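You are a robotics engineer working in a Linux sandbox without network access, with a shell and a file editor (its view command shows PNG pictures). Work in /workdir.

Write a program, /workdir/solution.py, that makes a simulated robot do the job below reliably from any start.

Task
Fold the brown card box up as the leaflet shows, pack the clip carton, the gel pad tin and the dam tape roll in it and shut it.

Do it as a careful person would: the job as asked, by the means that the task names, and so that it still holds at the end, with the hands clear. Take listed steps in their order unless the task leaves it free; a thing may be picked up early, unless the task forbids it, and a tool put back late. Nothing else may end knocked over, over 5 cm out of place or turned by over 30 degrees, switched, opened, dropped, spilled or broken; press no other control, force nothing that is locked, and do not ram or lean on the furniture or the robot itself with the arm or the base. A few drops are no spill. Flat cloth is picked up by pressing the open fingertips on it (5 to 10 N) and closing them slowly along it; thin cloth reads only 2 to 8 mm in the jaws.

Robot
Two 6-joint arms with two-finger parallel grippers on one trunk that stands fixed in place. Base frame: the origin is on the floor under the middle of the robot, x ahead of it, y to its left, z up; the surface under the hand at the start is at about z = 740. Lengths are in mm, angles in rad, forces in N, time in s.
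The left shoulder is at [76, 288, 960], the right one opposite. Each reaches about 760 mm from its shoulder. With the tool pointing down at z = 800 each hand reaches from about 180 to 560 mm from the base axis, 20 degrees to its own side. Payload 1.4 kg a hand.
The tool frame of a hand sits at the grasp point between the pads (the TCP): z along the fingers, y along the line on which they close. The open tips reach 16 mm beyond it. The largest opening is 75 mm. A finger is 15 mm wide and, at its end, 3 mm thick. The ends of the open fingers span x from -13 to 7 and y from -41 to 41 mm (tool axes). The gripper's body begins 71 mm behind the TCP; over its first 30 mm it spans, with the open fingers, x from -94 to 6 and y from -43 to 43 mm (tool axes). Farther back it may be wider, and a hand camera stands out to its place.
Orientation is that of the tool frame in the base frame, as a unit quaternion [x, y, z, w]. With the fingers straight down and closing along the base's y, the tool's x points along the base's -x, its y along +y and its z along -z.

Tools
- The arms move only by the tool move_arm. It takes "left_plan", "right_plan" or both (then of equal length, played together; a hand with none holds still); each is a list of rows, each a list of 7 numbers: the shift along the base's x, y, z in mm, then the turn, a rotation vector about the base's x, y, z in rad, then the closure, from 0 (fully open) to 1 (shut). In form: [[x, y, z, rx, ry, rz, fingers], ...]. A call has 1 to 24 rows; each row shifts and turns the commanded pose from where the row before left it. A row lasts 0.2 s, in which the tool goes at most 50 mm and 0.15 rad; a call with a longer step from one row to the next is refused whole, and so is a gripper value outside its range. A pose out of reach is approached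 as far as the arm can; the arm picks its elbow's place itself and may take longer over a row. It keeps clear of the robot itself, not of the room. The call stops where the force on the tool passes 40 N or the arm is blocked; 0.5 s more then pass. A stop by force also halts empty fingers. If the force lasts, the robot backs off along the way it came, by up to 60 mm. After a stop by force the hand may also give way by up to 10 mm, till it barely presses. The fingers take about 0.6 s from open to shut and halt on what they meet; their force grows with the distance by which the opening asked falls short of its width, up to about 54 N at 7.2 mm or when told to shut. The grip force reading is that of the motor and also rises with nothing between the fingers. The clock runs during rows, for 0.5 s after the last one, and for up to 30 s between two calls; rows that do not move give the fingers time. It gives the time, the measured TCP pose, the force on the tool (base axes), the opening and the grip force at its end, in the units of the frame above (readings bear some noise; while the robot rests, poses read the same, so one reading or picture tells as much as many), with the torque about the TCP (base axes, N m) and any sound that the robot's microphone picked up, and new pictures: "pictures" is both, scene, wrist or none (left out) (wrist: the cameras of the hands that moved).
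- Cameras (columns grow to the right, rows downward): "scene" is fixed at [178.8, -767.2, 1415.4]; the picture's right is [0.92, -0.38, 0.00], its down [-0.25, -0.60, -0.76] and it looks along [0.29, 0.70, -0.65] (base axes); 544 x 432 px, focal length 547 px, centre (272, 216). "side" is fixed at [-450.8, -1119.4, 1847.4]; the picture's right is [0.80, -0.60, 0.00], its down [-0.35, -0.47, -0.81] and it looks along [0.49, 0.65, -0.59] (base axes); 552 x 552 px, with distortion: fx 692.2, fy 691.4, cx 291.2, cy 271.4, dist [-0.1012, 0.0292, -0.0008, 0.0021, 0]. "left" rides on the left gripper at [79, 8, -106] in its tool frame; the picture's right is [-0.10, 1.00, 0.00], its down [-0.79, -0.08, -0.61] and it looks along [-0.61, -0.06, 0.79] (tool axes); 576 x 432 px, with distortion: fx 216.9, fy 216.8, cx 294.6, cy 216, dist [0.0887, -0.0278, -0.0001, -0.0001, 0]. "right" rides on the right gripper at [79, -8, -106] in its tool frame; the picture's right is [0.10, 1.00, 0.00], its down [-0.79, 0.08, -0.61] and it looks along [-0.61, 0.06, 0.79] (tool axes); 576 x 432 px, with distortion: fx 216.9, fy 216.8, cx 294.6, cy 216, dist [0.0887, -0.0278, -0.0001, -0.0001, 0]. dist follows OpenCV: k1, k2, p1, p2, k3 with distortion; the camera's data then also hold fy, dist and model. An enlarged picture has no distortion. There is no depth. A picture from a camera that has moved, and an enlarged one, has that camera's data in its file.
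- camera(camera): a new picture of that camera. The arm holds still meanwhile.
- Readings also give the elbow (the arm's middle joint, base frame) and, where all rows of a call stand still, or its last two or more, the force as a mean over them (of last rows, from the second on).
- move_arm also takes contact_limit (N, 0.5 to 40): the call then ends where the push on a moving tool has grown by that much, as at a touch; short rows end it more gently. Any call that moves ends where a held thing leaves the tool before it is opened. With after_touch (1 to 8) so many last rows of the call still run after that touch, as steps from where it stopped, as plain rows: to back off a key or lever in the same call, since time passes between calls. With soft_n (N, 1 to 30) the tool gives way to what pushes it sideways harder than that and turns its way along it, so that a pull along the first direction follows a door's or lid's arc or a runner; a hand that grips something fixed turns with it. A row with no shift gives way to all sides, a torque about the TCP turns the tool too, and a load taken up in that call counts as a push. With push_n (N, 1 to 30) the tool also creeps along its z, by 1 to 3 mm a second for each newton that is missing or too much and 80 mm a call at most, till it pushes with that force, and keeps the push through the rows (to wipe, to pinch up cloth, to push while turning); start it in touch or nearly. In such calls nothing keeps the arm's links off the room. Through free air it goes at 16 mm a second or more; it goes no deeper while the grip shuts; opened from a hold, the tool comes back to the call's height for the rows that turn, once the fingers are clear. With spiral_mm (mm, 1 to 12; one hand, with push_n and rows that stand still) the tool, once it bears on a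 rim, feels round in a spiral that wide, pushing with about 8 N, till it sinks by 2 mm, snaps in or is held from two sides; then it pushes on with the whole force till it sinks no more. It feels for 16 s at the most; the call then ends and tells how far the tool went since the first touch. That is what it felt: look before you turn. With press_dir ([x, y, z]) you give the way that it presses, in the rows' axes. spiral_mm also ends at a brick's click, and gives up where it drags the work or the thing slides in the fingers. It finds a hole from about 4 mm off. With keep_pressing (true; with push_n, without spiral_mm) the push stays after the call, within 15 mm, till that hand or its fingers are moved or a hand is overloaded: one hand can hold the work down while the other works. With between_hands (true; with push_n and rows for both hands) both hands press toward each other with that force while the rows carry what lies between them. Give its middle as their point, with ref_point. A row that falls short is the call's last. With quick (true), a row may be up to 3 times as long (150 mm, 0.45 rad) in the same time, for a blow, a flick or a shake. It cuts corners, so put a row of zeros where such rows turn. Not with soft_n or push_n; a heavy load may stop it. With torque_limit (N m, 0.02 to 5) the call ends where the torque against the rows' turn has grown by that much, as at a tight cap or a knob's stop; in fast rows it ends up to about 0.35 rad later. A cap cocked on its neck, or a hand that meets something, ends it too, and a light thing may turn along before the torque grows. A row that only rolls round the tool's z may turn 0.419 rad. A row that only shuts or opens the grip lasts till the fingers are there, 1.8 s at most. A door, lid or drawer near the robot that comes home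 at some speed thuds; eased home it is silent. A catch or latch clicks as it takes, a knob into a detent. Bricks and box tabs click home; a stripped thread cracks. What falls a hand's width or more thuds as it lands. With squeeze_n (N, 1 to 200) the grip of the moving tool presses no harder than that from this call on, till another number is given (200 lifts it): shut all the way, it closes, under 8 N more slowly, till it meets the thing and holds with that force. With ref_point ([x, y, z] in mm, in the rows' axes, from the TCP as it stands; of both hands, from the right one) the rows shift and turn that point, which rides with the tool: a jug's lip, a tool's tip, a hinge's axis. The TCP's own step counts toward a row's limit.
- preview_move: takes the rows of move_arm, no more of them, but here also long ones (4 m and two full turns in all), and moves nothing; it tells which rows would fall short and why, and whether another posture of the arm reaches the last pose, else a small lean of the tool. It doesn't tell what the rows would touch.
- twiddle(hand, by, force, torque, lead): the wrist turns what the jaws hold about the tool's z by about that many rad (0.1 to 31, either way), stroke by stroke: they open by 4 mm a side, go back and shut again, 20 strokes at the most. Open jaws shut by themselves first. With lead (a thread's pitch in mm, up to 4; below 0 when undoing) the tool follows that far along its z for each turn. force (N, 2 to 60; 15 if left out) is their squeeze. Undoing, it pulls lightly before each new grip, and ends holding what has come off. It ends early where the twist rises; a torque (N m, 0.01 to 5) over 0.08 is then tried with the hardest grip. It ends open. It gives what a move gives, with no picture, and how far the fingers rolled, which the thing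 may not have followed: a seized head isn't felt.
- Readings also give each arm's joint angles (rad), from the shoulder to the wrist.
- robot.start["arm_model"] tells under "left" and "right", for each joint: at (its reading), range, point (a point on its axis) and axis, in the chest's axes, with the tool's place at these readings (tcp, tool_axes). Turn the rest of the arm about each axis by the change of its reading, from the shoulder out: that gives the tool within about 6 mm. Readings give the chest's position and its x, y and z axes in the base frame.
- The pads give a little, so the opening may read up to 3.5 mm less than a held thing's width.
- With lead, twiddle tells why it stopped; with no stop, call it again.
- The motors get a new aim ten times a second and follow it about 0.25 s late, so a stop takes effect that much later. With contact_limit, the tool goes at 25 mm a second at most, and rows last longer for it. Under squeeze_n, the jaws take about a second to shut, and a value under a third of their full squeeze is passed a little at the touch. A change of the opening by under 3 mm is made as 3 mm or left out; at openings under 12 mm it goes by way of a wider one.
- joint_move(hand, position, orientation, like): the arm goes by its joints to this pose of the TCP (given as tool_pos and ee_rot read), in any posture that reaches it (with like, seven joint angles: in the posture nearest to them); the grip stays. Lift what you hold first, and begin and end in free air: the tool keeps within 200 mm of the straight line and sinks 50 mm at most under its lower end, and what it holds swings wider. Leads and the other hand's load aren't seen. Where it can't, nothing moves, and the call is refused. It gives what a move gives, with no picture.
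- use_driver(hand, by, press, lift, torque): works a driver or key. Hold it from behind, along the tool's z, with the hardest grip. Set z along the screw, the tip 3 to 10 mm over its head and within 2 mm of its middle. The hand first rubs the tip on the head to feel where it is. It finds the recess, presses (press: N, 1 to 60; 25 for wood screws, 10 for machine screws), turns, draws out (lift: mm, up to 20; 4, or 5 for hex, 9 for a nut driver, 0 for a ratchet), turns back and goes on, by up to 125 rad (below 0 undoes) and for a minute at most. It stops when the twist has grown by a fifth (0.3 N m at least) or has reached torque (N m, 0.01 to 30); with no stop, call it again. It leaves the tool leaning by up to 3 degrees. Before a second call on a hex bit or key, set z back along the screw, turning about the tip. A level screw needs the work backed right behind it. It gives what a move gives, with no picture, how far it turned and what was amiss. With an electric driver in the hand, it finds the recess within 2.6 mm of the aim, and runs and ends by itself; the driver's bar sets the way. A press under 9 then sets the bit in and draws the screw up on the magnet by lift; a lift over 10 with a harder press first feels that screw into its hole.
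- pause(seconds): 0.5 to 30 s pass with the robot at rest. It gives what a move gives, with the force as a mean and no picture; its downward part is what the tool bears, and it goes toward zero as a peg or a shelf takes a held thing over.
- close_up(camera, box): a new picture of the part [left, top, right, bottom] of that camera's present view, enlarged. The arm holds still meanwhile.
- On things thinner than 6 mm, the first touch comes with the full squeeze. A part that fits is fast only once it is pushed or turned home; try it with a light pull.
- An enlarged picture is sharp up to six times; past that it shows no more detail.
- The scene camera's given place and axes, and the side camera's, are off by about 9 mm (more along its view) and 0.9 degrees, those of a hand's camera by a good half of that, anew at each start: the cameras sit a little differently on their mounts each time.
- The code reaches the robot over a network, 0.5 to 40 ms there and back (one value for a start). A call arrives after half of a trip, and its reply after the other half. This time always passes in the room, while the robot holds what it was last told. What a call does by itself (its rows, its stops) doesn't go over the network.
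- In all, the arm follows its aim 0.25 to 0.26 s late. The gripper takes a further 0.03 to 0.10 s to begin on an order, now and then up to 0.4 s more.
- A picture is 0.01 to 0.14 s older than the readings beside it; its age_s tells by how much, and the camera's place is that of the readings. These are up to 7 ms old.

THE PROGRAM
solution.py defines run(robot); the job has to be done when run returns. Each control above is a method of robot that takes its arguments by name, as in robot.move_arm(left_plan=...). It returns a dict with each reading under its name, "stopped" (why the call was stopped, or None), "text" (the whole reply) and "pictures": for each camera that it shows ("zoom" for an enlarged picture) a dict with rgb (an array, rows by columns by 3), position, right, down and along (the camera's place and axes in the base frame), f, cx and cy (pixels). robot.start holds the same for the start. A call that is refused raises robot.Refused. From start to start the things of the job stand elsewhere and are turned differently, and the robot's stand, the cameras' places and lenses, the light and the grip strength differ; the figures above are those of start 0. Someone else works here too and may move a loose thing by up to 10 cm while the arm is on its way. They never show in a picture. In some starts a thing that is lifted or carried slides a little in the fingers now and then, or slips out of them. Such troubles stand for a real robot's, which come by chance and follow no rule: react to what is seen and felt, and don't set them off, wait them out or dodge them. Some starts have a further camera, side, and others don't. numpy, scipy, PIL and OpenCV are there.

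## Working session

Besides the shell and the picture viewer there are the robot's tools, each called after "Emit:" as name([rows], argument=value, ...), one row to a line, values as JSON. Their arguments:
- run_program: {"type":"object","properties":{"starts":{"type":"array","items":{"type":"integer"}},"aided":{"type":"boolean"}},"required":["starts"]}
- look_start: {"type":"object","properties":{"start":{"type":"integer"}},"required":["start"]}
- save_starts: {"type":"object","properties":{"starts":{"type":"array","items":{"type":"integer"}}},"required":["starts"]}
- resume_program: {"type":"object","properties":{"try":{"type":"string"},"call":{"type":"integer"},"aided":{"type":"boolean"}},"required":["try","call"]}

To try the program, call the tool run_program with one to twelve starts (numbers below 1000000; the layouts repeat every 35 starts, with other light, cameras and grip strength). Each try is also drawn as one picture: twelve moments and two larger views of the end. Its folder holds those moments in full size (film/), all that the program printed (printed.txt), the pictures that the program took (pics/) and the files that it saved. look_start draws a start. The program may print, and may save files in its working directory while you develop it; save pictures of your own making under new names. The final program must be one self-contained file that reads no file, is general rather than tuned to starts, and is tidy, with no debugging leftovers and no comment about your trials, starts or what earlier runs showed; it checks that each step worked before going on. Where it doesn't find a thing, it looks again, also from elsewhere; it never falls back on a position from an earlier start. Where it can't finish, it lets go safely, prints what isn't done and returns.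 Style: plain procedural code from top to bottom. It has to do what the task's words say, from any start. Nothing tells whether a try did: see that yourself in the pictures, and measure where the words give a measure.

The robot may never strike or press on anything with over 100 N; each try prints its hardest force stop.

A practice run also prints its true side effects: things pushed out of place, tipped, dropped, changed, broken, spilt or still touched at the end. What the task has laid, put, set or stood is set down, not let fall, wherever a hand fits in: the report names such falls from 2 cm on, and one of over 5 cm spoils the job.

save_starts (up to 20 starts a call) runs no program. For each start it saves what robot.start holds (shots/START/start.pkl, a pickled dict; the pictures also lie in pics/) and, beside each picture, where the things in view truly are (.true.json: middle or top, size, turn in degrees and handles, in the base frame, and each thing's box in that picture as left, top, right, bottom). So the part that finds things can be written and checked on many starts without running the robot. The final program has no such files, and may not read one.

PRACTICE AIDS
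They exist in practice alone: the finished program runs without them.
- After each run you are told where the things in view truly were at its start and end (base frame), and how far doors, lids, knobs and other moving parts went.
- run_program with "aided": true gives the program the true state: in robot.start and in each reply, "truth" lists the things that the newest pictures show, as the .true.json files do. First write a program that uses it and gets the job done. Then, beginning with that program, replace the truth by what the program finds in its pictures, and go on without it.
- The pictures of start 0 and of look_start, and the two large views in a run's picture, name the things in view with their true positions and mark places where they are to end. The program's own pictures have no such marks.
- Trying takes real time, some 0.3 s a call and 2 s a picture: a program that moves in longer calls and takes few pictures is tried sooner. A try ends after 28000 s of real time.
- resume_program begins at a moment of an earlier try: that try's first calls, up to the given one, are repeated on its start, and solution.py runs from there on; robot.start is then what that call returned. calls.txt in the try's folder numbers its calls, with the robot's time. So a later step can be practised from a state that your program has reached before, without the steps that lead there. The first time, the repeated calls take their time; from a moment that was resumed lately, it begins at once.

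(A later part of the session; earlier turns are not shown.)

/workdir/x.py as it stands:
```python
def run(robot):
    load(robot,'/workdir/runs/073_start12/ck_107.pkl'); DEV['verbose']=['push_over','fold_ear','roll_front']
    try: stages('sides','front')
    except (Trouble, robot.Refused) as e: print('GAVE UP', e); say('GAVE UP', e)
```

```bash
cd /workdir; cat runs/074*/log.txt | cut -c1-250
```

```text
> 107 push_over left side t 299
     push_over:1165 | l at [23.4 22.8 30.6] err [ 2.5 -2.2  0.8] w 0.0 F [-2.2  0.   1.2] gap 126  T 112  [319.0, -5.0, 741.0] -86.0 0 ls=53.5
     push_over:1167 | l at [14.  23.4 33.3] err [ 3.7 -1.6 -0.5] w 0.0 F [-2.8  0.   0.5] gap 116  T 113  [319.0, -5.0, 741.0] -86.0 0 ls=67.0
     push_over:1167 | l at [-1.  23.5 34.8] err [ 0.8 -1.5  0.7] w 0.0 F [-3.6 -0.  -0.6] gap 99  T 114  [319.0, -5.0, 741.0] -86.0 0 ls=91.1
     push_over:1167 | l at [-12.2  23.5  32.1] err [ 1.  -1.5  1.1] w 0.0 F [-3.4 -0.  -1.9] gap 88  T 115  [319.0, -5.0, 741.0] -86.0 0 ls=110.6
     push_over:1167 | l at [-20.7  23.9  26.9] err [ 0.5 -1.1  0.7] w 0.0 F [-2.9  0.  -3. ] gap 78  T 116  [319.0, -5.0, 741.0] -86.0 0 ls=127.9
     push_over:1167 | l at [-24.9  23.8  23.5] err [ 2.  -1.2  3.3] w 0.0 F [-2.2 -0.  -3.8] gap 70  T 117  [319.0, -5.0, 741.0] -86.0 0 lbe=-3.2 lfe=-3.2 ls=136.2
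     push_over:1167 | l at [-26.2  24.1  21.9] err [ 3.8 -0.9  6.6] w 0.0 F [-1.8 -0.  -5. ] gap 61  T 118  [319.0, -5.0, 741.0] -86.0 0 lbe=-10.4 lfe=-10.4 ls=140.0
     push_over:1167 | l at [-26.9  23.9  20.8] err [ 3.1 -1.1  5.5] w 0.0 F [-2.5 -0.  -6.9] gap 60  T 119  [319.0, -5.0, 741.0] -86.0 0 lbe=-16.1 lfe=-16.1 ls=142.3
     push_over:1173 | l at [60.7 25.1 90.2] err [0.7 0.1 0.2] w 0.0 F [0. 0. 0.] gap 162  T 121  [320.0, -5.0, 741.0] -86.0 0 lbe=-8.3 lfe=-8.2 ls=85.1
  seen #11 0.73 322 -3 -85.8 ls=85 | err 0.6 1.2 0.0 lfe:0(-8) lbe:0(-8)
> 125 pry_up right side t 345
  seen #12 0.75 322 -2 -85.8 rs=16 | err 0.8 1.3 -0.1 lfe:0(-8) lbe:0(-8)
> 136 push_over right side t 378
     push_over:1165 | r at [25.3 21.6 27.5] err [ 4.5 -3.4 -2.2] w 0.0 F [-2.2 -0.   1.2] gap 131  T 141  [319.0, -4.0, 741.0] -86.0 0 rs=53.8
     push_over:1167 | r at [13.  22.2 31.8] err [ 2.6 -2.8 -2. ] w 0.0 F [-2.8  0.   0.5] gap 117  T 142  [319.0, -4.0, 741.0] -86.0 0 rs=74.9
     push_over:1167 | r at [-2.  22.3 33.1] err [-0.2 -2.7 -1. ] w 0.0 F [-3.5  0.  -0.6] gap 101  T 143  [319.0, -4.0, 741.0] -86.0 0 rs=100.7
     push_over:1167 | r at [-13.3  22.3  29.8] err [-0.2 -2.7 -1.2] w 0.0 F [-3.  -0.  -1.8] gap 90  T 144  [319.0, -4.0, 741.0] -86.0 0 rs=120.5
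     push_over:1167 | r at [-20.4  22.2  24.8] err [ 0.8 -2.8 -1.4] w 0.0 F [-2.3 -0.  -2.4] gap 81  T 145  [320.0, -4.0, 741.0] -86.0 0 rs=134.4
     push_over:1167 | r at [-22.   22.   23.5] err [ 4.9 -3.   3.3] w 0.0 F [-1.6  0.  -2.8] gap 74  T 146  [320.0, -4.0, 741.0] -86.0 0 rbe=-4.8 rfe=-4.8 rs=137.1
     push_over:1167 | r at [-23.6  21.8  21.4] err [ 6.4 -3.2  6.1] w 0.0 F [-1.6 -0.  -4.5] gap 64  T 147  [320.0, -4.0, 741.0] -86.0 0 rbe=-12.8 rfe=-12.8 rs=141.1
     push_over:1167 | r at [-24.4  21.8  20.7] err [ 5.6 -3.2  5.4] w 0.0 F [-2.4 -0.  -6.6] gap 63  T 148  [320.0, -4.0, 741.0] -86.0 0 rbe=-17.3 rfe=-17.4 rs=142.7
     push_over:1173 | r at [61.3 24.3 90.1] err [ 1.3 -0.7  0.1] w 0.0 F [0. 0. 0.] gap 164  T 150  [320.0, -4.0, 741.0] -86.0 0 rbe=-10.4 rfe=-10.4 rs=85.9
  seen #13 0.66 323 -2 -85.8 rs=85 | err 0.9 1.3 0.0 rfe:0(-10) rbe:0(-10) lfe:0(-8) lbe:0(-8)
CHECKPOINT sides call 154 t 425.1 real 221
> 154 shift_by_side [358.   0.   0.] t 425
  seen #14 0.67 358 5 -0.5  | err 1.1 1.0 -0.2 rfe:0(-10) rbe:0(-10) lfe:0(-8) lbe:0(-8)
> 161 fold_ear left back ear t 450
     fold_ear:1200 | l at [-48.  -64.2  34.9] err [-3.4  2.4  1.7] w 1.9 F [0. 0. 0.] gap 74  T 169  [354.0, 3.0, 742.0] 0.0 1 fw=-2.5 iw=1.3 lbe=152.5 ls=87.3
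     fold_ear:1202 | l at [ -8.2 -37.2  35.3] err [-1.7  4.3  1.2] w 1.9 F [0. 0. 0.] gap 136  T 171  [355.0, 4.0, 742.0] 0.0 0 fw=-1.0 lbe=95.0
  seen #15 0.71 357 5 -0.2 lbe=89 | err 1.0 0.6 -0.5 rfe:0(-10) rbe:0(-10) lfe:0(-8)
> 176 fold_ear right back ear t 498
     fold_ear:1200 | l at [-42.8  55.6  35.7] err [  4.8 -18.5   2.7] w 3.0 F [0. 0. 0.] gap 67  T 188  [347.0, 1.0, 742.0] 4.0 1 fw=0.7 lbe=90.6 ls=85.4 rbe=143.7
     fold_ear:1202 | l at [-5.1 33.  38.7] err [ 1.4 -8.5  4.6] w 2.2 F [0. 0. 0.] gap 151  T 190  [346.0, 1.0, 742.0] 4.0 1 rbe=90.2 rs=84.0
  seen #16 0.75 350 2 3.6 rbe=85 | err 1.4 0.4 -0.3 rfe:0(-10) lfe:0(-8)
> 195 fold_ear left front ear t 555
     fold_ear:1200 | r at [-44.8 -65.4  34.4] err [-0.   1.2  1.1] w 1.9 F [0. 0. 0.] gap 76  T 203  [346.0, 1.0, 742.0] 4.0 1 lfe=152.8 ls=88.0 rbe=85.7
     fold_ear:1202 | r at [ -6.  -39.1  33.8] err [ 0.6  2.2 -0.3] w 1.9 F [0. 0. 0.] gap 138  T 205  [346.0, 1.0, 742.0] 4.0 0 lfe=95.1
  seen #17 0.79 349 2 3.5 lfe=93 | err 1.3 0.5 -0.1 rfe:0(-10)
> 210 fold_ear right front ear t 603
     fold_ear:1200 | r at [-37.   57.7  36.6] err [ 10.8 -16.3   3.7] w 3.2 F [0. 0. 0.] gap 73  T 221  [340.0, 2.0, 743.0] 1.0 1 lfe=90.6 ls=85.7 rfe=142.9 rs=85.7
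     fold_ear:1202 | r at [-3.1 37.3 39.4] err [ 3.6 -4.1  5.3] w 2.2 F [0. 0. 0.] gap 154  T 223  [340.0, 2.0, 742.0] 1.0 1 rfe=91.1 rs=84.1
  seen #18 0.87 343 4 0.4 rfe=87 | err 1.4 0.7 -0.1 
CHECKPOINT ears call 228 t 656.2 real 394
> 228 shift_by_side [365.   0.   0.] t 656
  seen #19 0.80 362 0 -0.1  | err 0.6 1.6 -0.1 
> 236 pry_up inner wall t 680
  seen #20 0.77 364 1 -0.8 iw=11 | err 0.9 0.8 -0.3 
> 247 pry_up inner wall t 712
  seen #21 0.76 363 2 -0.5 iw=26 | err 1.1 0.8 -0.2 
> 259 roll_front front wall t 743
     roll_front:1225 | l at [-94.8 -88.4  25.6] err [-1.8  1.7 -0.2] w 1.9 F [  0.   0. -14.] gap 205  T 267  [359.0, 0.0, 741.0] 0.0 0 iw=27.7 ls=82.0 rfe=85.1 rs=86.4
     roll_front:1226 | r at [18.6  1.3 60.5] err [-0.4  1.3  4.5] w 0.0 F [-2. -0.  0.] gap 113  T 268  [361.0, 1.0, 741.0] 1.0 0 fw=68.3 iw=36.0 rfe=86.7 wt=6.2
     roll_front:1227 | l at [-94.4 -83.5  26. ] err [-1.4  2.7  0. ] w 1.9 F [  0.   0. -14.] gap 104  T 269  [361.0, 1.0, 741.0] 1.0 0 ls=90.8
     roll_front:1228 | r at [-3.7 -1.2 61.9] err [-3.7 -1.2  6.9] w 0.0 F [-3.5  0.   0. ] gap 85  T 270  [361.0, 2.0, 741.0] 1.0 0 fw=90.5 iw=32.7 rfe=90.1 wt=4.9
     roll_front:1230 | r at [-13.   -0.9  68.8] err [ 1.  -0.9  0.8] w 25.9 F [-2.5  0.  -2.5] gap 81  T 271  [361.0, 2.0, 741.0] 1.0 0 iw=44.8 wt=9.4
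     roll_front:1233 | r at [-19.2  -0.9  61.4] err [ 1.8 -0.9 -1.6] w 32.1 F [-2.  -0.  -4.5] gap 79  T 272  [361.0, 2.0, 741.0] 1.0 0 iw=61.0 wt=15.4
     roll_front:1233 | r at [-23.8  -0.7  58.4] err [ 1.2 -0.7 -0.6] w 35.1 F [-2. -0. -4.] gap 77  T 273  [361.0, 2.0, 741.0] 1.0 0 iw=68.1
     roll_front:1238 | r at [-16.    0.2  57.2] err [-1.3  0.2  2.2] w 35.1 F [ 1.   0.  -3.8] gap 78  T 274  [361.0, 2.0, 741.0] 1.0 0 fw=83.6 iw=78.3 rfe=88.7
     roll_front:1238 | r at [-13.8   0.2  46. ] err [ 2.   0.2 -2. ] w 35.1 F [ 1.   0.  -4.5] gap 61  T 275  [361.0, 2.0, 741.0] 1.0 0 fw=81.7 iw=103.1
     roll_front:1238 | r at [-17.9  -0.   39.9] err [-1.2 -0.   0.9] w 32.1 F [ 0.5  0.  -3.9] gap 37  T 276  [361.0, 2.0, 741.0] 1.0 0 fw=88.5 iw=110.3
     roll_front:1238 | r at [-20.7   0.5  27.2] err [ 1.3  0.5 -0.8] w 27.0 F [-1.  -0.  -4.2] gap 19  T 277  [361.0, 2.0, 741.0] 1.0 0 fw=90.5 iw=127.2 rfe=90.0 wt=14.1
   STOP 278 roll_front:1238 stopped in row 5 (right hand): the held thing left the tool; the commanded pose is now the measured one []
   STOP 279 roll_front:1238 stopped in row 5 (right hand): the held thing left the tool; the commanded pose is now the measured one []
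     roll_front:1238 | r at [-18.4  -0.5  20.2] err [ 2.6 -0.5  4.2] w 24.6 F [-2.  -0.  -3.9] gap 19  T 280  [361.0, 2.0, 741.0] 1.0 0 wt=22.3
   STOP 281 roll_front:1238 stopped in row 4 (right hand): the held thing left the tool; the commanded pose is now the measured one []
     roll_front:1238 | r at [-14.4  -1.   12.1] err [ 4.6 -1.   3.1] w 20.8 F [-2.5  0.  -5.2] gap 20  T 282  [361.0, 2.0, 741.0] 1.0 0 iw=125.7 wt=36.1
     roll_front:1240 | r at [-2.  -0.3 11.2] err [ 5.  -0.3  2.2] w 8.1 F [-2. -0. -1.] gap 27  T 283  [361.0, 2.0, 742.0] 1.0 0 iw=122.8 rs=87.6 wt=56.4
     roll_front:1241 | r at [-2.1 -0.3 11.2] err [ 4.9 -0.3  2.2] w 8.9 F [-2. -0. -1.] gap 27  T 284  [361.0, 2.0, 741.0] 1.0 0 iw=120.4 wt=58.8
     roll_front:1242 | r at [ 3.6  0.4 10.2] err [1.7 0.7 1.9] w 8.9 F [  0.   0. -12.] gap 30  T 285  [361.0, 2.0, 741.0] 1.0 0 wt=60.0
     roll_front:1243 | r at [-0.6  1.7  7.5] err [-2.5  1.9 -0.8] w 19.2 F [ 0.  0. -3.] gap 30  T 286  [361.0, 2.0, 741.0] 1.0 0 iw=116.1 wt=50.2
  seen #22 0.82 365 2 0.3 fw=50 wt=33 iw=72 rs=88 rfe=90 lfe=90 | err 1.9 0.4 -0.1 rfe:90(85)
> 291 roll_front front wall t 810
     roll_front:1225 | l at [-91.7 -88.6  26.6] err [1.3 1.5 0.9] w 1.9 F [  0.   0. -14.] gap 202  T 299  [362.0, 0.0, 742.0] 0.0 0 fw=52.2 iw=75.0 llw=1.3 ls=81.7 rfe=85.3 rs=86.5 wt=32.5
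     roll_front:1226 | r at [11.9 -2.8 59.4] err [-7.1 -2.8  3.4] w 0.0 F [-2.  0.  0.] gap 104  T 300  [362.0, 0.0, 741.0] 0.0 0 
     roll_front:1227 | l at [-92.4 -84.3  26.5] err [0.6 1.9 0.5] w 1.9 F [  0.   0. -14.] gap 97  T 301  [362.0, 0.0, 741.0] 0.0 0 ls=90.0
     roll_front:1228 | r at [-11.9  -2.3  62.6] err [-11.9  -2.3   7.6] w 0.0 F [-3.5 -0.   0. ] gap 78  T 302  [362.0, 0.0, 741.0] 0.0 0 fw=55.0
     roll_front:1230 | r at [-23.   -1.   70.9] err [-9.  -1.   2.9] w 25.4 F [-2.5 -0.  -2.5] gap 72  T 303  [362.0, 0.0, 741.0] 0.0 0 fw=52.9 iw=86.2 rfe=89.7 rs=89.0 wt=35.0
     roll_front:1233 | r at [-30.2  -0.2  69.6] err [-9.2 -0.2  6.6] w 32.1 F [-2.   0.  -4.5] gap 69  T 304  [362.0, 0.0, 741.0] 0.0 0 rs=90.4
     roll_front:1233 | r at [-34.7  -0.5  67.6] err [-9.7 -0.5  8.6] w 34.6 F [-2.   0.  -6.5] gap 67  T 305  [362.0, 0.0, 741.0] 0.0 0 
     roll_front:1238 | r at [-43.5   0.2  70.6] err [-17.8   0.2  15.6] w 45.6 F [ 1. -0. -8.] gap 60  T 306  [362.0, 0.0, 741.0] 0.0 0 iw=87.3
     roll_front:1238 | r at [-46.1   0.3  64.3] err [-19.4   0.3  16.3] w 45.6 F [ 1. -0. -8.] gap 43  T 307  [362.0, 0.0, 741.0] 0.0 0 lfe=89.5 rfe=88.1
     roll_front:1238 | r at [-44.9   0.5  55.4] err [-17.2   0.5  16.4] w 42.4 F [ 0.5 -0.  -8. ] gap 21  T 308  [362.0, 0.0, 741.0] 0.0 0 
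     roll_front:1238 | r at [-34.4  -0.4  49.8] err [-12.4  -0.4  21.8] w 29.2 F [-1.  0. -8.] gap 11  T 309  [362.0, 0.0, 741.0] 0.0 0 lfe=93.4 rfe=91.4
     roll_front:1238 | r at [-31.9  -0.8  48.5] err [-10.9  -0.8  32.5] w 26.2 F [-2.  0. -8.] gap 10  T 310  [362.0, 0.0, 741.0] 0.0 0 fw=54.5 iw=89.2 lfe=97.6 rfe=95.3 wt=33.2
     roll_front:1238 | r at [-28.4  -0.6  47.3] err [-9.4 -0.6 38.3] w 20.5 F [-2.5 -0.  -8. ] gap 10  T 311  [363.0, 0.0, 741.0] 0.0 0 fw=56.3 iw=90.7 lfe=106.5 rfe=103.9 wt=31.6
     roll_front:1240 | r at [-13.9   0.6  47.9] err [-6.9  0.6 38.9] w 0.0 F [-2.  0. -1.] gap 19  T 312  [363.0, 0.0, 741.0] 0.0 0 fw=58.1 lfe=115.5 rfe=112.2
     roll_front:1241 | r at [-14.3   0.6  47.8] err [-7.3  0.6 38.8] w 0.0 F [-2.  0. -1.] gap 19  T 313  [363.0, 0.0, 741.0] 0.0 0 
     roll_front:1242 | r at [-10.7   0.6  49.1] err [-0.4 -0.   4.5] w 0.0 F [  0.   0. -12.] gap 15  T 314  [363.0, 0.0, 741.0] 0.0 0 rfe=109.8
     roll_front:1243 | r at [-15.8   1.7  50.6] err [-5.5  1.1  6. ] w 20.2 F [ 0.  0. -3.] gap 11  T 315  [363.0, 0.0, 741.0] 0.0 0 fw=54.7 lfe=90.7 rfe=89.9
  seen #23 0.81 366 1 0.4  | err 1.9 0.6 -0.0 rfe:90(85)
> 320 roll_front front wall t 871
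     roll_front:1225 | l at [-91.6 -87.5  27.6] err [1.4 2.6 1.8] w 1.9 F [  0.   0. -14.] gap 200  T 328  [364.0, 0.0, 742.0] 0.0 0 fw=51.6 iw=75.0 ls=81.4 rfe=85.2 rs=86.4
     roll_front:1226 | r at [11.6 -1.8 59.4] err [-7.4 -1.8  3.4] w 0.0 F [-2.  0.  0.] gap 105  T 329  [364.0, 0.0, 741.0] 0.0 0 
     roll_front:1227 | l at [-92.5 -84.1  26.9] err [0.5 2.2 0.9] w 1.9 F [  0.   0. -14.] gap 97  T 330  [364.0, 0.0, 741.0] 0.0 0 ls=89.9
     roll_front:1228 | r at [-12.   -1.2  63. ] err [-12.   -1.2   8. ] w 0.0 F [-3.5 -0.   0. ] gap 79  T 331  [364.0, 0.0, 741.0] 0.0 0 fw=54.0
     roll_front:1230 | r at [-25.   -0.1  70.6] err [-11.   -0.1   2.6] w 25.9 F [-2.5  0.  -2.5] gap 71  T 332  [364.0, 0.0, 741.0] 0.0 0 iw=86.6 rfe=89.2 rs=89.6 wt=35.3
     roll_front:1233 | r at [-31.7   0.6  69.8] err [-10.7   0.6   6.8] w 32.1 F [-2.   0.  -4.5] gap 69  T 333  [364.0, 0.0, 741.0] 0.0 0 fw=52.7
     roll_front:1233 | r at [-36.5   0.4  67.8] err [-11.5   0.4   8.8] w 34.8 F [-2.   0.  -6.5] gap 67  T 334  [364.0, 0.0, 741.0] 0.0 0 lfe=92.2
     roll_front:1238 | r at [-47.1   1.2  71.2] err [-19.6   1.2  16.2] w 47.8 F [ 1.  0. -8.] gap 58  T 335  [364.0, 0.0, 741.0] 0.0 0 
     roll_front:1238 | r at [-49.5   1.2  64.9] err [-21.    1.2  16.9] w 47.8 F [ 1. -0. -8.] gap 41  T 336  [364.0, 0.0, 741.0] 0.0 0 lfe=90.9
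     roll_front:1238 | r at [-48.4   1.3  56. ] err [-18.8   1.3  17. ] w 44.3 F [ 0.5 -0.  -8. ] gap 20  T 337  [364.0, 0.0, 741.0] 0.0 0 
     roll_front:1238 | r at [-35.8   0.8  50.3] err [-13.8   0.8  22.3] w 28.9 F [-1. -0. -8.] gap 12  T 338  [364.0, 0.0, 741.0] 0.0 0 fw=54.0 iw=87.7 lfe=94.7 rfe=91.6
     roll_front:1238 | r at [-33.1   0.4  48.5] err [-12.1   0.4  32.5] w 24.8 F [-2.  0. -8.] gap 11  T 339  [364.0, 0.0, 741.0] 0.0 0 fw=55.2 iw=90.0 lfe=99.5 rfe=96.1 wt=32.4
     roll_front:1238 | r at [-30.3   0.4  47.7] err [-11.3   0.4  38.7] w 20.8 F [-2.5  0.  -8. ] gap 11  T 340  [364.0, 0.0, 741.0] 0.0 0 fw=56.4 lfe=105.7 rfe=102.1 wt=31.2
     roll_front:1240 | r at [-14.    1.4  47.6] err [-7.   1.4 38.6] w 0.0 F [-2.  0. -1.] gap 20  T 341  [364.0, 0.0, 741.0] 0.0 0 fw=58.8 iw=91.5 lfe=116.3 rfe=110.6
     roll_front:1241 | r at [-14.3   1.4  47.6] err [-7.3  1.4 38.6] w 0.0 F [-2.  0. -1.] gap 21  T 342  [364.0, 0.0, 741.0] 0.0 0 
     roll_front:1242 | r at [-10.8   1.2  48.8] err [-0.5 -0.2  4.4] w 0.0 F [  0.   0. -12.] gap 17  T 343  [364.0, 0.0, 741.0] 0.0 0 rfe=109.1
     roll_front:1243 | r at [-15.8   2.6  50.3] err [-5.5  1.1  5.9] w 20.0 F [ 0.  0. -3.] gap 12  T 344  [364.0, 0.0, 741.0] 0.0 0 fw=56.1 iw=90.3 lfe=90.7 rfe=87.7
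  seen #24 0.80 367 1 0.2  | err 1.9 0.4 -0.2 rfe:90(85)
> 349 roll_front front wall t 931
     roll_front:1225 | l at [-91.2 -88.1  26.9] err [1.8 2.  1.1] w 1.9 F [  0.   0. -14.] gap 200  T 357  [365.0, 0.0, 742.0] 0.0 0 fw=52.2 iw=74.9 ls=81.5 rfe=85.3 rs=86.4 wt=32.2
     roll_front:1226 | r at [12.6 -1.6 58.4] err [-6.4 -1.6  2.4] w 0.0 F [-2. -0.  0.] gap 105  T 358  [366.0, -1.0, 741.0] 0.0 0 
     roll_front:1227 | l at [-91.6 -84.   26.8] err [1.4 2.2 0.8] w 1.9 F [  0.   0. -14.] gap 98  T 359  [366.0, -1.0, 741.0] 0.0 0 ls=89.9
     roll_front:1228 | r at [-11.8  -0.6  62.3] err [-11.8  -0.6   7.3] w 0.0 F [-3.5 -0.   0. ] gap 79  T 360  [366.0, -1.0, 741.0] 0.0 0 fw=55.2
     roll_front:1230 | r at [-22.2  -0.3  71.3] err [-8.2 -0.3  3.3] w 25.9 F [-2.5  0.  -2.5] gap 72  T 361  [366.0, -1.0, 741.0] 0.0 0 fw=52.1 iw=86.2 rfe=88.4 rs=89.1 wt=35.1
     roll_front:1233 | r at [-28.8   0.2  70. ] err [-7.8  0.2  7. ] w 32.1 F [-2.  -0.  -4.5] gap 70  T 362  [366.0, -1.0, 741.0] 0.0 0 rs=90.3
     roll_front:1233 | r at [-33.6  -0.2  67.7] err [-8.6 -0.2  8.7] w 34.8 F [-2.  -0.  -6.6] gap 67  T 363  [366.0, -1.0, 741.0] 0.0 0 iw=87.3 lfe=92.5 rfe=89.9
     roll_front:1238 | r at [-41.9   1.1  69.9] err [-17.3   1.1  14.9] w 45.1 F [ 1.  0. -8.] gap 60  T 364  [366.0, -1.0, 741.0] 0.0 0 
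     roll_front:1238 | r at [-44.2   0.9  64.1] err [-18.6   0.9  16.1] w 45.1 F [ 1.  0. -8.] gap 43  T 365  [366.0, -1.0, 741.0] 0.0 0 lfe=90.7 rfe=87.9
     roll_front:1238 | r at [-42.5   1.2  55.1] err [-15.9   1.2  16.1] w 40.8 F [ 0.5  0.  -8. ] gap 22  T 366  [366.0, -1.0, 741.0] 0.0 0 
     roll_front:1238 | r at [-32.7   0.4  49.6] err [-10.7   0.4  21.6] w 28.6 F [-1. -0. -8.] gap 12  T 367  [366.0, -1.0, 741.0] 0.0 0 lfe=93.8 rfe=91.1
     roll_front:1238 | r at [-29.7   0.1  48.4] err [-8.7  0.1 32.4] w 25.4 F [-2. -0. -8.] gap 11  T 368  [366.0, -1.0, 741.0] 0.0 0 iw=88.8 lfe=97.6 rfe=94.7 wt=33.9
     roll_front:1238 | r at [-26.7   0.   47.4] err [-7.7  0.  38.4] w 21.3 F [-2.5  0.  -8. ] gap 11  T 369  [366.0, -1.0, 741.0] 0.0 0 fw=53.8 lfe=103.9 rfe=100.8
     roll_front:1240 | r at [-12.6   1.1  48.2] err [-5.6  1.1 39.2] w 0.0 F [-2. -0. -1.] gap 20  T 370  [366.0, -1.0, 741.0] 0.0 0 fw=57.2 iw=90.9 lfe=119.8 rfe=115.7 wt=31.1
     roll_front:1241 | r at [-12.9   1.1  48.1] err [-5.9  1.1 39.1] w 0.0 F [-2. -0. -1.] gap 20  T 371  [366.0, -1.0, 741.0] 0.0 0 
     roll_front:1242 | r at [-9.   1.2 49.2] err [-0.1  0.   4.2] w 0.0 F [  0.   0. -12.] gap 17  T 372  [366.0, -1.0, 741.0] 0.0 0 rfe=110.4
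     roll_front:1243 | r at [-12.6   2.3  50.7] err [-3.6  1.2  5.7] w 20.0 F [ 0.  0. -3.] gap 14  T 373  [366.0, -1.0, 741.0] 0.0 0 fw=54.2 iw=89.6 lfe=90.7 rfe=88.8 wt=32.5
  seen #25 0.76 370 1 0.4  | err 2.2 0.8 0.2 rfe:90(85)
GAVE UP the front wall is not folded
```

```bash
cd /workdir && ls && cat b.sh mk.sh && wc -l q*.py dev.py aid.py x.py && cat q1.py
```

```text
G.py
aid.py
an1.py
an2.py
an3.py
an4.py
an5.py
b.sh
cal.pkl
dev.py
dry.py
dv.py
e4.py
lib0.py
lib_box.py
lib_ik.py
lib_mv.py
mk.sh
obs.py
old
p1.py
p2.py
p3.py
p4.py
p5.py
pics
q1.py
q2.py
q3.py
q4.py
q5.py
q6.py
q7.py
q8.py
runs
sheet.py
shots
solution.py
start0
t10.py
t11.py
t12.py
t13.py
t14.py
t15.py
t5.py
t6.py
t7.py
t8.py
t9.py
vd.py
vi.py
vt.py
vt2.py
x.py
x1.py
x2.py
x3.py
x4.py
x5.py
#!/bin/bash
cd /workdir; ./mk.sh q1.py q2.py q3.py q4.py q7.py q5.py q8.py q6.py dev.py aid.py x.py; python -m pyflakes solution.py 2>/dev/null | grep -v redefinition; python -c "import solution"
#!/bin/bash
cat "$@" > /workdir/solution.py
  282 q1.py
  336 q2.py
   91 q3.py
  103 q4.py
  383 q5.py
  261 q6.py
  167 q7.py
   81 q8.py
   75 dev.py
   29 aid.py
    4 x.py
 1812 total
import cv2
import numpy as np
from scipy.ndimage import map_coordinates
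from scipy.optimize import least_squares
from scipy.spatial.transform import Rotation

HANDS = ('left', 'right')
SIDE = {'left': 1, 'right': -1}
OTHER = {'left': 'right', 'right': 'left'}
TABLE = 740.0
UP = np.array([0, 0, 1.0])
DOWN = np.diag([-1.0, 1, -1])
TIP = np.array([0, 0, 16.0])
S = {}  # what the program knows: readings, aims, calibration, the box and the things


class Trouble(Exception):
    """A step can't be done or didn't work."""


# ---------------------------------------------------------------- geometry

def vec(*v):
    return np.array(v, float)


def unit(v):
    return np.asarray(v, float) / np.linalg.norm(v)


def rot(v):
    return cv2.Rodrigues(np.asarray(v, float))[0]


def about(axis, degrees):
    return rot(np.radians(degrees) * np.asarray(axis, float))


def rotvec(R):
    return Rotation.from_matrix(R).as_rotvec()


def wrap(degrees):
    return (degrees + 180) % 360 - 180


def heading(v):
    return np.degrees(np.arctan2(v[1], v[0]))


def frame(z, y):
    """Tool axes with the fingers along z, closing along y as nearly as can be."""
    z = unit(z)
    x = unit(np.cross(y, z))
    return np.column_stack([x, np.cross(z, x), z])


# ---------------------------------------------------------------- the arms' kinematics

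FLANGE = np.array([[0, 0, 1.0], [0, 1, 0], [-1, 0, 0]])
LOW = vec(-2.6, -1.536, 0.035, -1.536, -1.536, -2.059)
HIGH = vec(2.6, 2.059, 3.054, 1.536, 1.536, 2.059)
WEIGHTS = vec(0, 14.4, 9.6, 4.5, 3.5, 7.4)  # N, of the link after each joint
FLEX = vec(0.6, 0.6, 1.1, 8, 14, 8) / 1000  # rad per N m that a joint gives way unseen by its reading


def forward(hand, q):
    """The TCP's place and axes for joint angles q, with a point and the axis of each joint."""
    R = rot([0, 0, q[0]])
    p = vec(60, 300 * SIDE[hand], 960)
    points, axes = [p], [UP]
    p = p + 20 * R[:, 0]
    for angle, link in ((q[1], [0, 0, 264]), (q[2] - np.pi / 2, [245, 0, 60]), (q[3], [74, 0, 0])):
        points.append(p)
        axes.append(R[:, 1])
        R = R @ rot([0, angle, 0])
        p = p + R @ link
    R = R @ rot([0, 0, q[4]])
    points += [p, p]
    axes += [R[:, 2], R[:, 0]]
    R = R @ rot([q[5], 0, 0]) @ FLANGE
    return p + 166.3 * R[:, 2] + 44 * R[:, 0], R, np.array(points), np.array(axes)


def inverse(hand, p, R):
    """Joint angles for a pose of the TCP, or None beyond the arm's length."""
    wrist = p - 166.3 * R[:, 2] - 44 * R[:, 0] - [60, 300 * SIDE[hand], 960]
    swing = np.arctan2(wrist[1], wrist[0])
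    M = rot([0, 0, -swing]) @ R @ FLANGE.T
    pitch = np.arctan2(-M[2, 0], M[0, 0])
    out = np.hypot(wrist[0], wrist[1]) - 20 - 74 * np.cos(pitch)
    up = wrist[2] + 74 * np.sin(pitch)
    span, upper, fore = np.hypot(out, up), 264, 252.24
    if not 30 < span < upper + fore - 0.5:
        return None
    a = np.arctan2(up, out) + np.arccos((upper ** 2 + span ** 2 - fore ** 2) / (2 * upper * span))
    b = np.arctan2(up - upper * np.sin(a), out - upper * np.cos(a)) - np.arctan2(60, 245)
    return vec(swing, np.pi / 2 - a, a - b, pitch + b, np.arcsin(np.clip(M[1, 0], -1, 1)), np.arctan2(-M[1, 2], M[1, 1]))


def torques(hand, q, force, at):
    """The joints' torques (N m) from the arm's weight, and those that press with a force at the tool's point `at`."""
    p, R, points, axes = forward(hand, q)
    middles = np.vstack([points[0], (points[1:4] + points[2:5]) / 2, points[4] + 20 * R[:, 2], p + R @ [-30, 0, -100]])
    moments = np.cumsum((WEIGHTS[:, None] * middles)[::-1], 0)[::-1] - np.cumsum(WEIGHTS[::-1])[::-1, None] * points
    return (axes[:, 1] * moments[:, 0] - axes[:, 0] * moments[:, 1]) / 1000, np.cross(axes, p + R @ at - points) @ force / 1000


def mount(hand, cal):
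    """The turn and the shift by which the arm's foot is off its given place."""
    foot, tilt = vec(60, 300 * SIDE[hand], 960), rot([cal[9], cal[10] - 0.013, 0])
    return tilt, foot + cal[6:9] - tilt @ foot


def joints_for(hand, p, R):
    """The joint readings at which the TCP truly has this pose."""
    tilt, shift = mount(hand, S['cal'][hand])
    q = inverse(hand, tilt.T @ (p - shift), tilt.T @ R)
    return None if q is None else q - S['cal'][hand][:6] - FLEX * torques(hand, q, np.zeros(3), TIP)[0]


def margin(hand, p, R):
    """How far (rad) a pose of the TCP keeps from the joints' ends and from the stretched arm."""
    q = joints_for(hand, p, R)
    return -1.0 if q is None else min((q - LOW).min(), (HIGH - q).min(), q[2] - 0.5)


def read_pose(hand, reply=None):
    reply = reply or S['reply']
    return np.array(reply[hand + '_tool_pos'], float), Rotation.from_quat(reply[hand + '_ee_rot']).as_matrix()


def read_joints(hand, reply=None):
    a, s = (reply or S['reply'])[hand + '_joint angles'], SIDE[hand]
    q = inverse(hand, *read_pose(hand, reply))
    return vec(-s * a[0], a[1], a[3], a[4], s * (a[5] - np.pi / 2), -s * a[6]) if q is None else q


def true_pose(hand, q=None, cal=None, force=np.zeros(3), at=TIP):
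    """Where the TCP truly is at the joint readings q."""
    cal = S['cal'][hand] if cal is None else cal
    q = (read_joints(hand) if q is None else q) + cal[:6]
    weight, press = torques(hand, q, force, at)
    (p, R), (tilt, shift) = forward(hand, q + FLEX * (weight - press / 2))[:2], mount(hand, cal)
    return tilt @ p + shift, tilt @ R


def place_of(hand, at=TIP):
    p, R = true_pose(hand, force=S['arm'][hand]['force'], at=S['arm'][hand]['at'])
    return p + R @ at


# ---------------------------------------------------------------- motion

STIFF = vec(80, 80, 80, 10, 10, 10)  # N m per rad
LAG = np.array([[-5, -17, -19, -15, -13, -10], [6, 19, 13, 13, 14, 12]]) / 1000  # rad by which each joint trails, either way


def way(p=None, R=None, grip=None, force=None, at=None, seconds=0):
    """A way point: the tool's point `at` goes to p and presses with `force`; what is left out stays."""
    return dict(p=p, R=R, grip=grip, force=force, at=at, seconds=seconds)


def adopt(hand):
    """Take the arm's present pose as its aim."""
    arm = S['arm'][hand]
    arm['sent'] = read_pose(hand)
    arm['p'], arm['R'] = true_pose(hand)
    arm['force'], arm['sense'] = np.zeros(3), np.zeros(6)


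def resync(hand):
    """Make sure of what the arm is commanded to, after a call that fell short. The hand must be in free air."""
    p, R = read_pose(hand)
    S['reply'] = S['robot'].joint_move(hand=hand, position=p.tolist(), orientation=Rotation.from_matrix(R).as_quat().tolist())
    adopt(hand)
    S['arm'][hand].update(sent=(p, R), lag=LAG)


def sample(ways, speed, turn):
    """Cut way points into states 0.2 s apart, as many for each hand."""
    now = {h: {k: S['arm'][h][k] for k in ('p', 'R', 'grip', 'force', 'at')} for h in ways}
    path = {h: [] for h in ways}
    for i in range(max(map(len, ways.values()))):
        legs, seconds = {}, 0.2
        for h in ways:
            w = ways[h][i] if i < len(ways[h]) else way()
            a = now[h]
            b = {k: a[k] if w[k] is None else np.asarray(w[k], float) for k in ('R', 'grip', 'force', 'at')}
            first = a['p'] + a['R'] @ b['at']
            last = first if w['p'] is None else np.asarray(w['p'], float)
            b['p'] = last - b['R'] @ b['at']
            twist = rotvec(b['R'] @ a['R'].T)
            seconds = max(seconds, w['seconds'], np.linalg.norm(last - first) / speed, np.linalg.norm(b['p'] - a['p']) / 200,
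                          np.linalg.norm(twist) / turn, np.linalg.norm(b['force'] - a['force']) / 30)
            legs[h], now[h] = (a, b, first, last, twist), b
        count = int(np.ceil(seconds * 5 - 1e-6))
        for h, (a, b, first, last, twist) in legs.items():
            for u in np.arange(1, count + 1) / count:
                R = rot(twist * u) @ a['R']
                path[h].append(dict(p=first + (last - first) * u - R @ b['at'], R=R, at=b['at'],
                                    grip=float(a['grip'] + (b['grip'] - a['grip']) * u),
                                    force=a['force'] + (b['force'] - a['force']) * u))
    return path


def friction(hand, q):
    """By what factor each joint's friction exceeds its usual value: the shoulder's grows with its load."""
    return vec(1, 0.28 + abs(torques(hand, q, np.zeros(3), TIP)[0][1]) / 10, 1, 1, 1, 1)


def aims(hand, path):
    """Poses to command so that the soft arm follows the path: friction and the wanted force are fed forward."""
    arm = S['arm'][hand]
    before, sense, lag, out = joints_for(hand, arm['p'], arm['R']), arm['sense'], arm['lag'], []
    for state in path:
        q = joints_for(hand, state['p'], state['R'])
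        if q is None or (q < LOW).any() or (q > HIGH).any():
            raise Trouble(f'the {hand} hand does not reach {np.round(state["p"])}')
        step, before = q - (q if before is None else before), q
        sense, lag = np.clip(sense + step / 0.002, -1, 1), LAG + (lag - LAG) * np.exp(-np.abs(step) / 0.25)
        press = torques(hand, q, state['force'], state['at'])[1]
        aim = np.clip(q + (lag[0] + (lag[1] - lag[0]) * (sense + 1) / 2) * friction(hand, q) + press * (FLEX / 2 + 1 / STIFF), LOW, HIGH)
        out.append(dict(state, sense=sense, lag=lag, sent=forward(hand, aim)[:2]))
    return out


def move(ways, speed=200, turn=0.65, hold=2, slipping=0, **options):
    """Run way points, given by hand. Where card is meant to slip between the fingers, the move goes on after so many stops for that."""
    ways = {h: w if isinstance(w, list) else [w] for h, w in ways.items()}
    plan = {h: aims(h, path) for h, path in sample(ways, speed, turn).items()}
    sent = {h: S['arm'][h]['sent'] for h in plan}
    rows = []
    for i in range(len(next(iter(plan.values())))):
        step = {h: np.r_[plan[h][i]['sent'][0] - sent[h][0], rotvec(plan[h][i]['sent'][1] @ sent[h][1].T)] for h in plan}
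        parts = int(max(max(np.linalg.norm(d[:3]) / 49, np.linalg.norm(d[3:]) / 0.148) for d in step.values())) + 1
        rows += [{h: [*map(float, step[h] / parts), plan[h][i]['grip']] for h in plan}] * parts
        sent = {h: plan[h][i]['sent'] for h in plan}
    rows += [{h: [0.0] * 6 + [plan[h][-1]['grip']] for h in plan}] * hold
    pictures = options.pop('pictures', None)
    for i in range(0, len(rows), 24):
        if pictures and i + 24 >= len(rows):
            options['pictures'] = pictures
        reply = S['reply'] = S['robot'].move_arm(**{h + '_plan': [r[h] for r in rows[i:i + 24]] for h in plan}, **options)
        S['clicks'] += reply['text'].count('click')
        if reply['stopped'] or 'short by' in reply['text']:
            kept = {h: way(arm['p'] + arm['R'] @ arm['at'], arm['R'], force=arm['force']) for h, arm in S['arm'].items()}
            for h in HANDS if reply['stopped'] else plan:
                adopt(h)
            for h in plan:
                S['arm'][h]['grip'] = rows[i][h][6]
            if slipping and 'left the tool' in str(reply['stopped']):
                return move(kept | ways, speed=speed, turn=turn, hold=hold, slipping=slipping - 1, **options)
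            raise Trouble(f'a move was cut short ({reply["stopped"] or "out of reach"})')
    for h in plan:
        S['arm'][h].update(plan[h][-1])


def settle(*hands, within=1.0):
    """Bring hands that touch nothing nearer to their aims, learning how far each joint trails here."""
    for _ in range(4):
        off = [h for h in hands if np.linalg.norm(place_of(h) - S['arm'][h]['p'] - S['arm'][h]['R'] @ TIP) > within]
        for h in hands:
            arm, q = S['arm'][h], read_joints(h)
            trail, miss = (inverse(h, *arm['sent']) - q) / friction(h, q), joints_for(h, arm['p'], arm['R']) - q
            arm['lag'] = np.where([arm['sense'] < -0.9, arm['sense'] > 0.9], np.clip(trail, LAG - 0.015, LAG + 0.015), arm['lag'])
            if h in off:
                arm['sense'] = np.where(np.abs(miss) > vec(1, 1, 1, 2, 2, 8) / 1000, np.sign(miss), arm['sense'])
        if not off:
            break
        move({h: way() for h in off})


def begin(robot):
    S.clear()
    S.update(robot=robot, reply=robot.start, cal={h: np.zeros(17) for h in HANDS}, scene=np.zeros(6), tips={h: [] for h in HANDS},
             box=flat_box(400, 0, 0), things={}, busy=set(), clicks=0, locked=False)
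    S['arm'] = {h: dict(grip=0.0, at=TIP, lag=LAG) for h in HANDS}
    S['lens'] = {h: hand_view(h, robot.start['pictures'][h]) for h in HANDS} | dict(scene=robot.start['pictures']['scene'])
    for h in HANDS:
        adopt(h)
```

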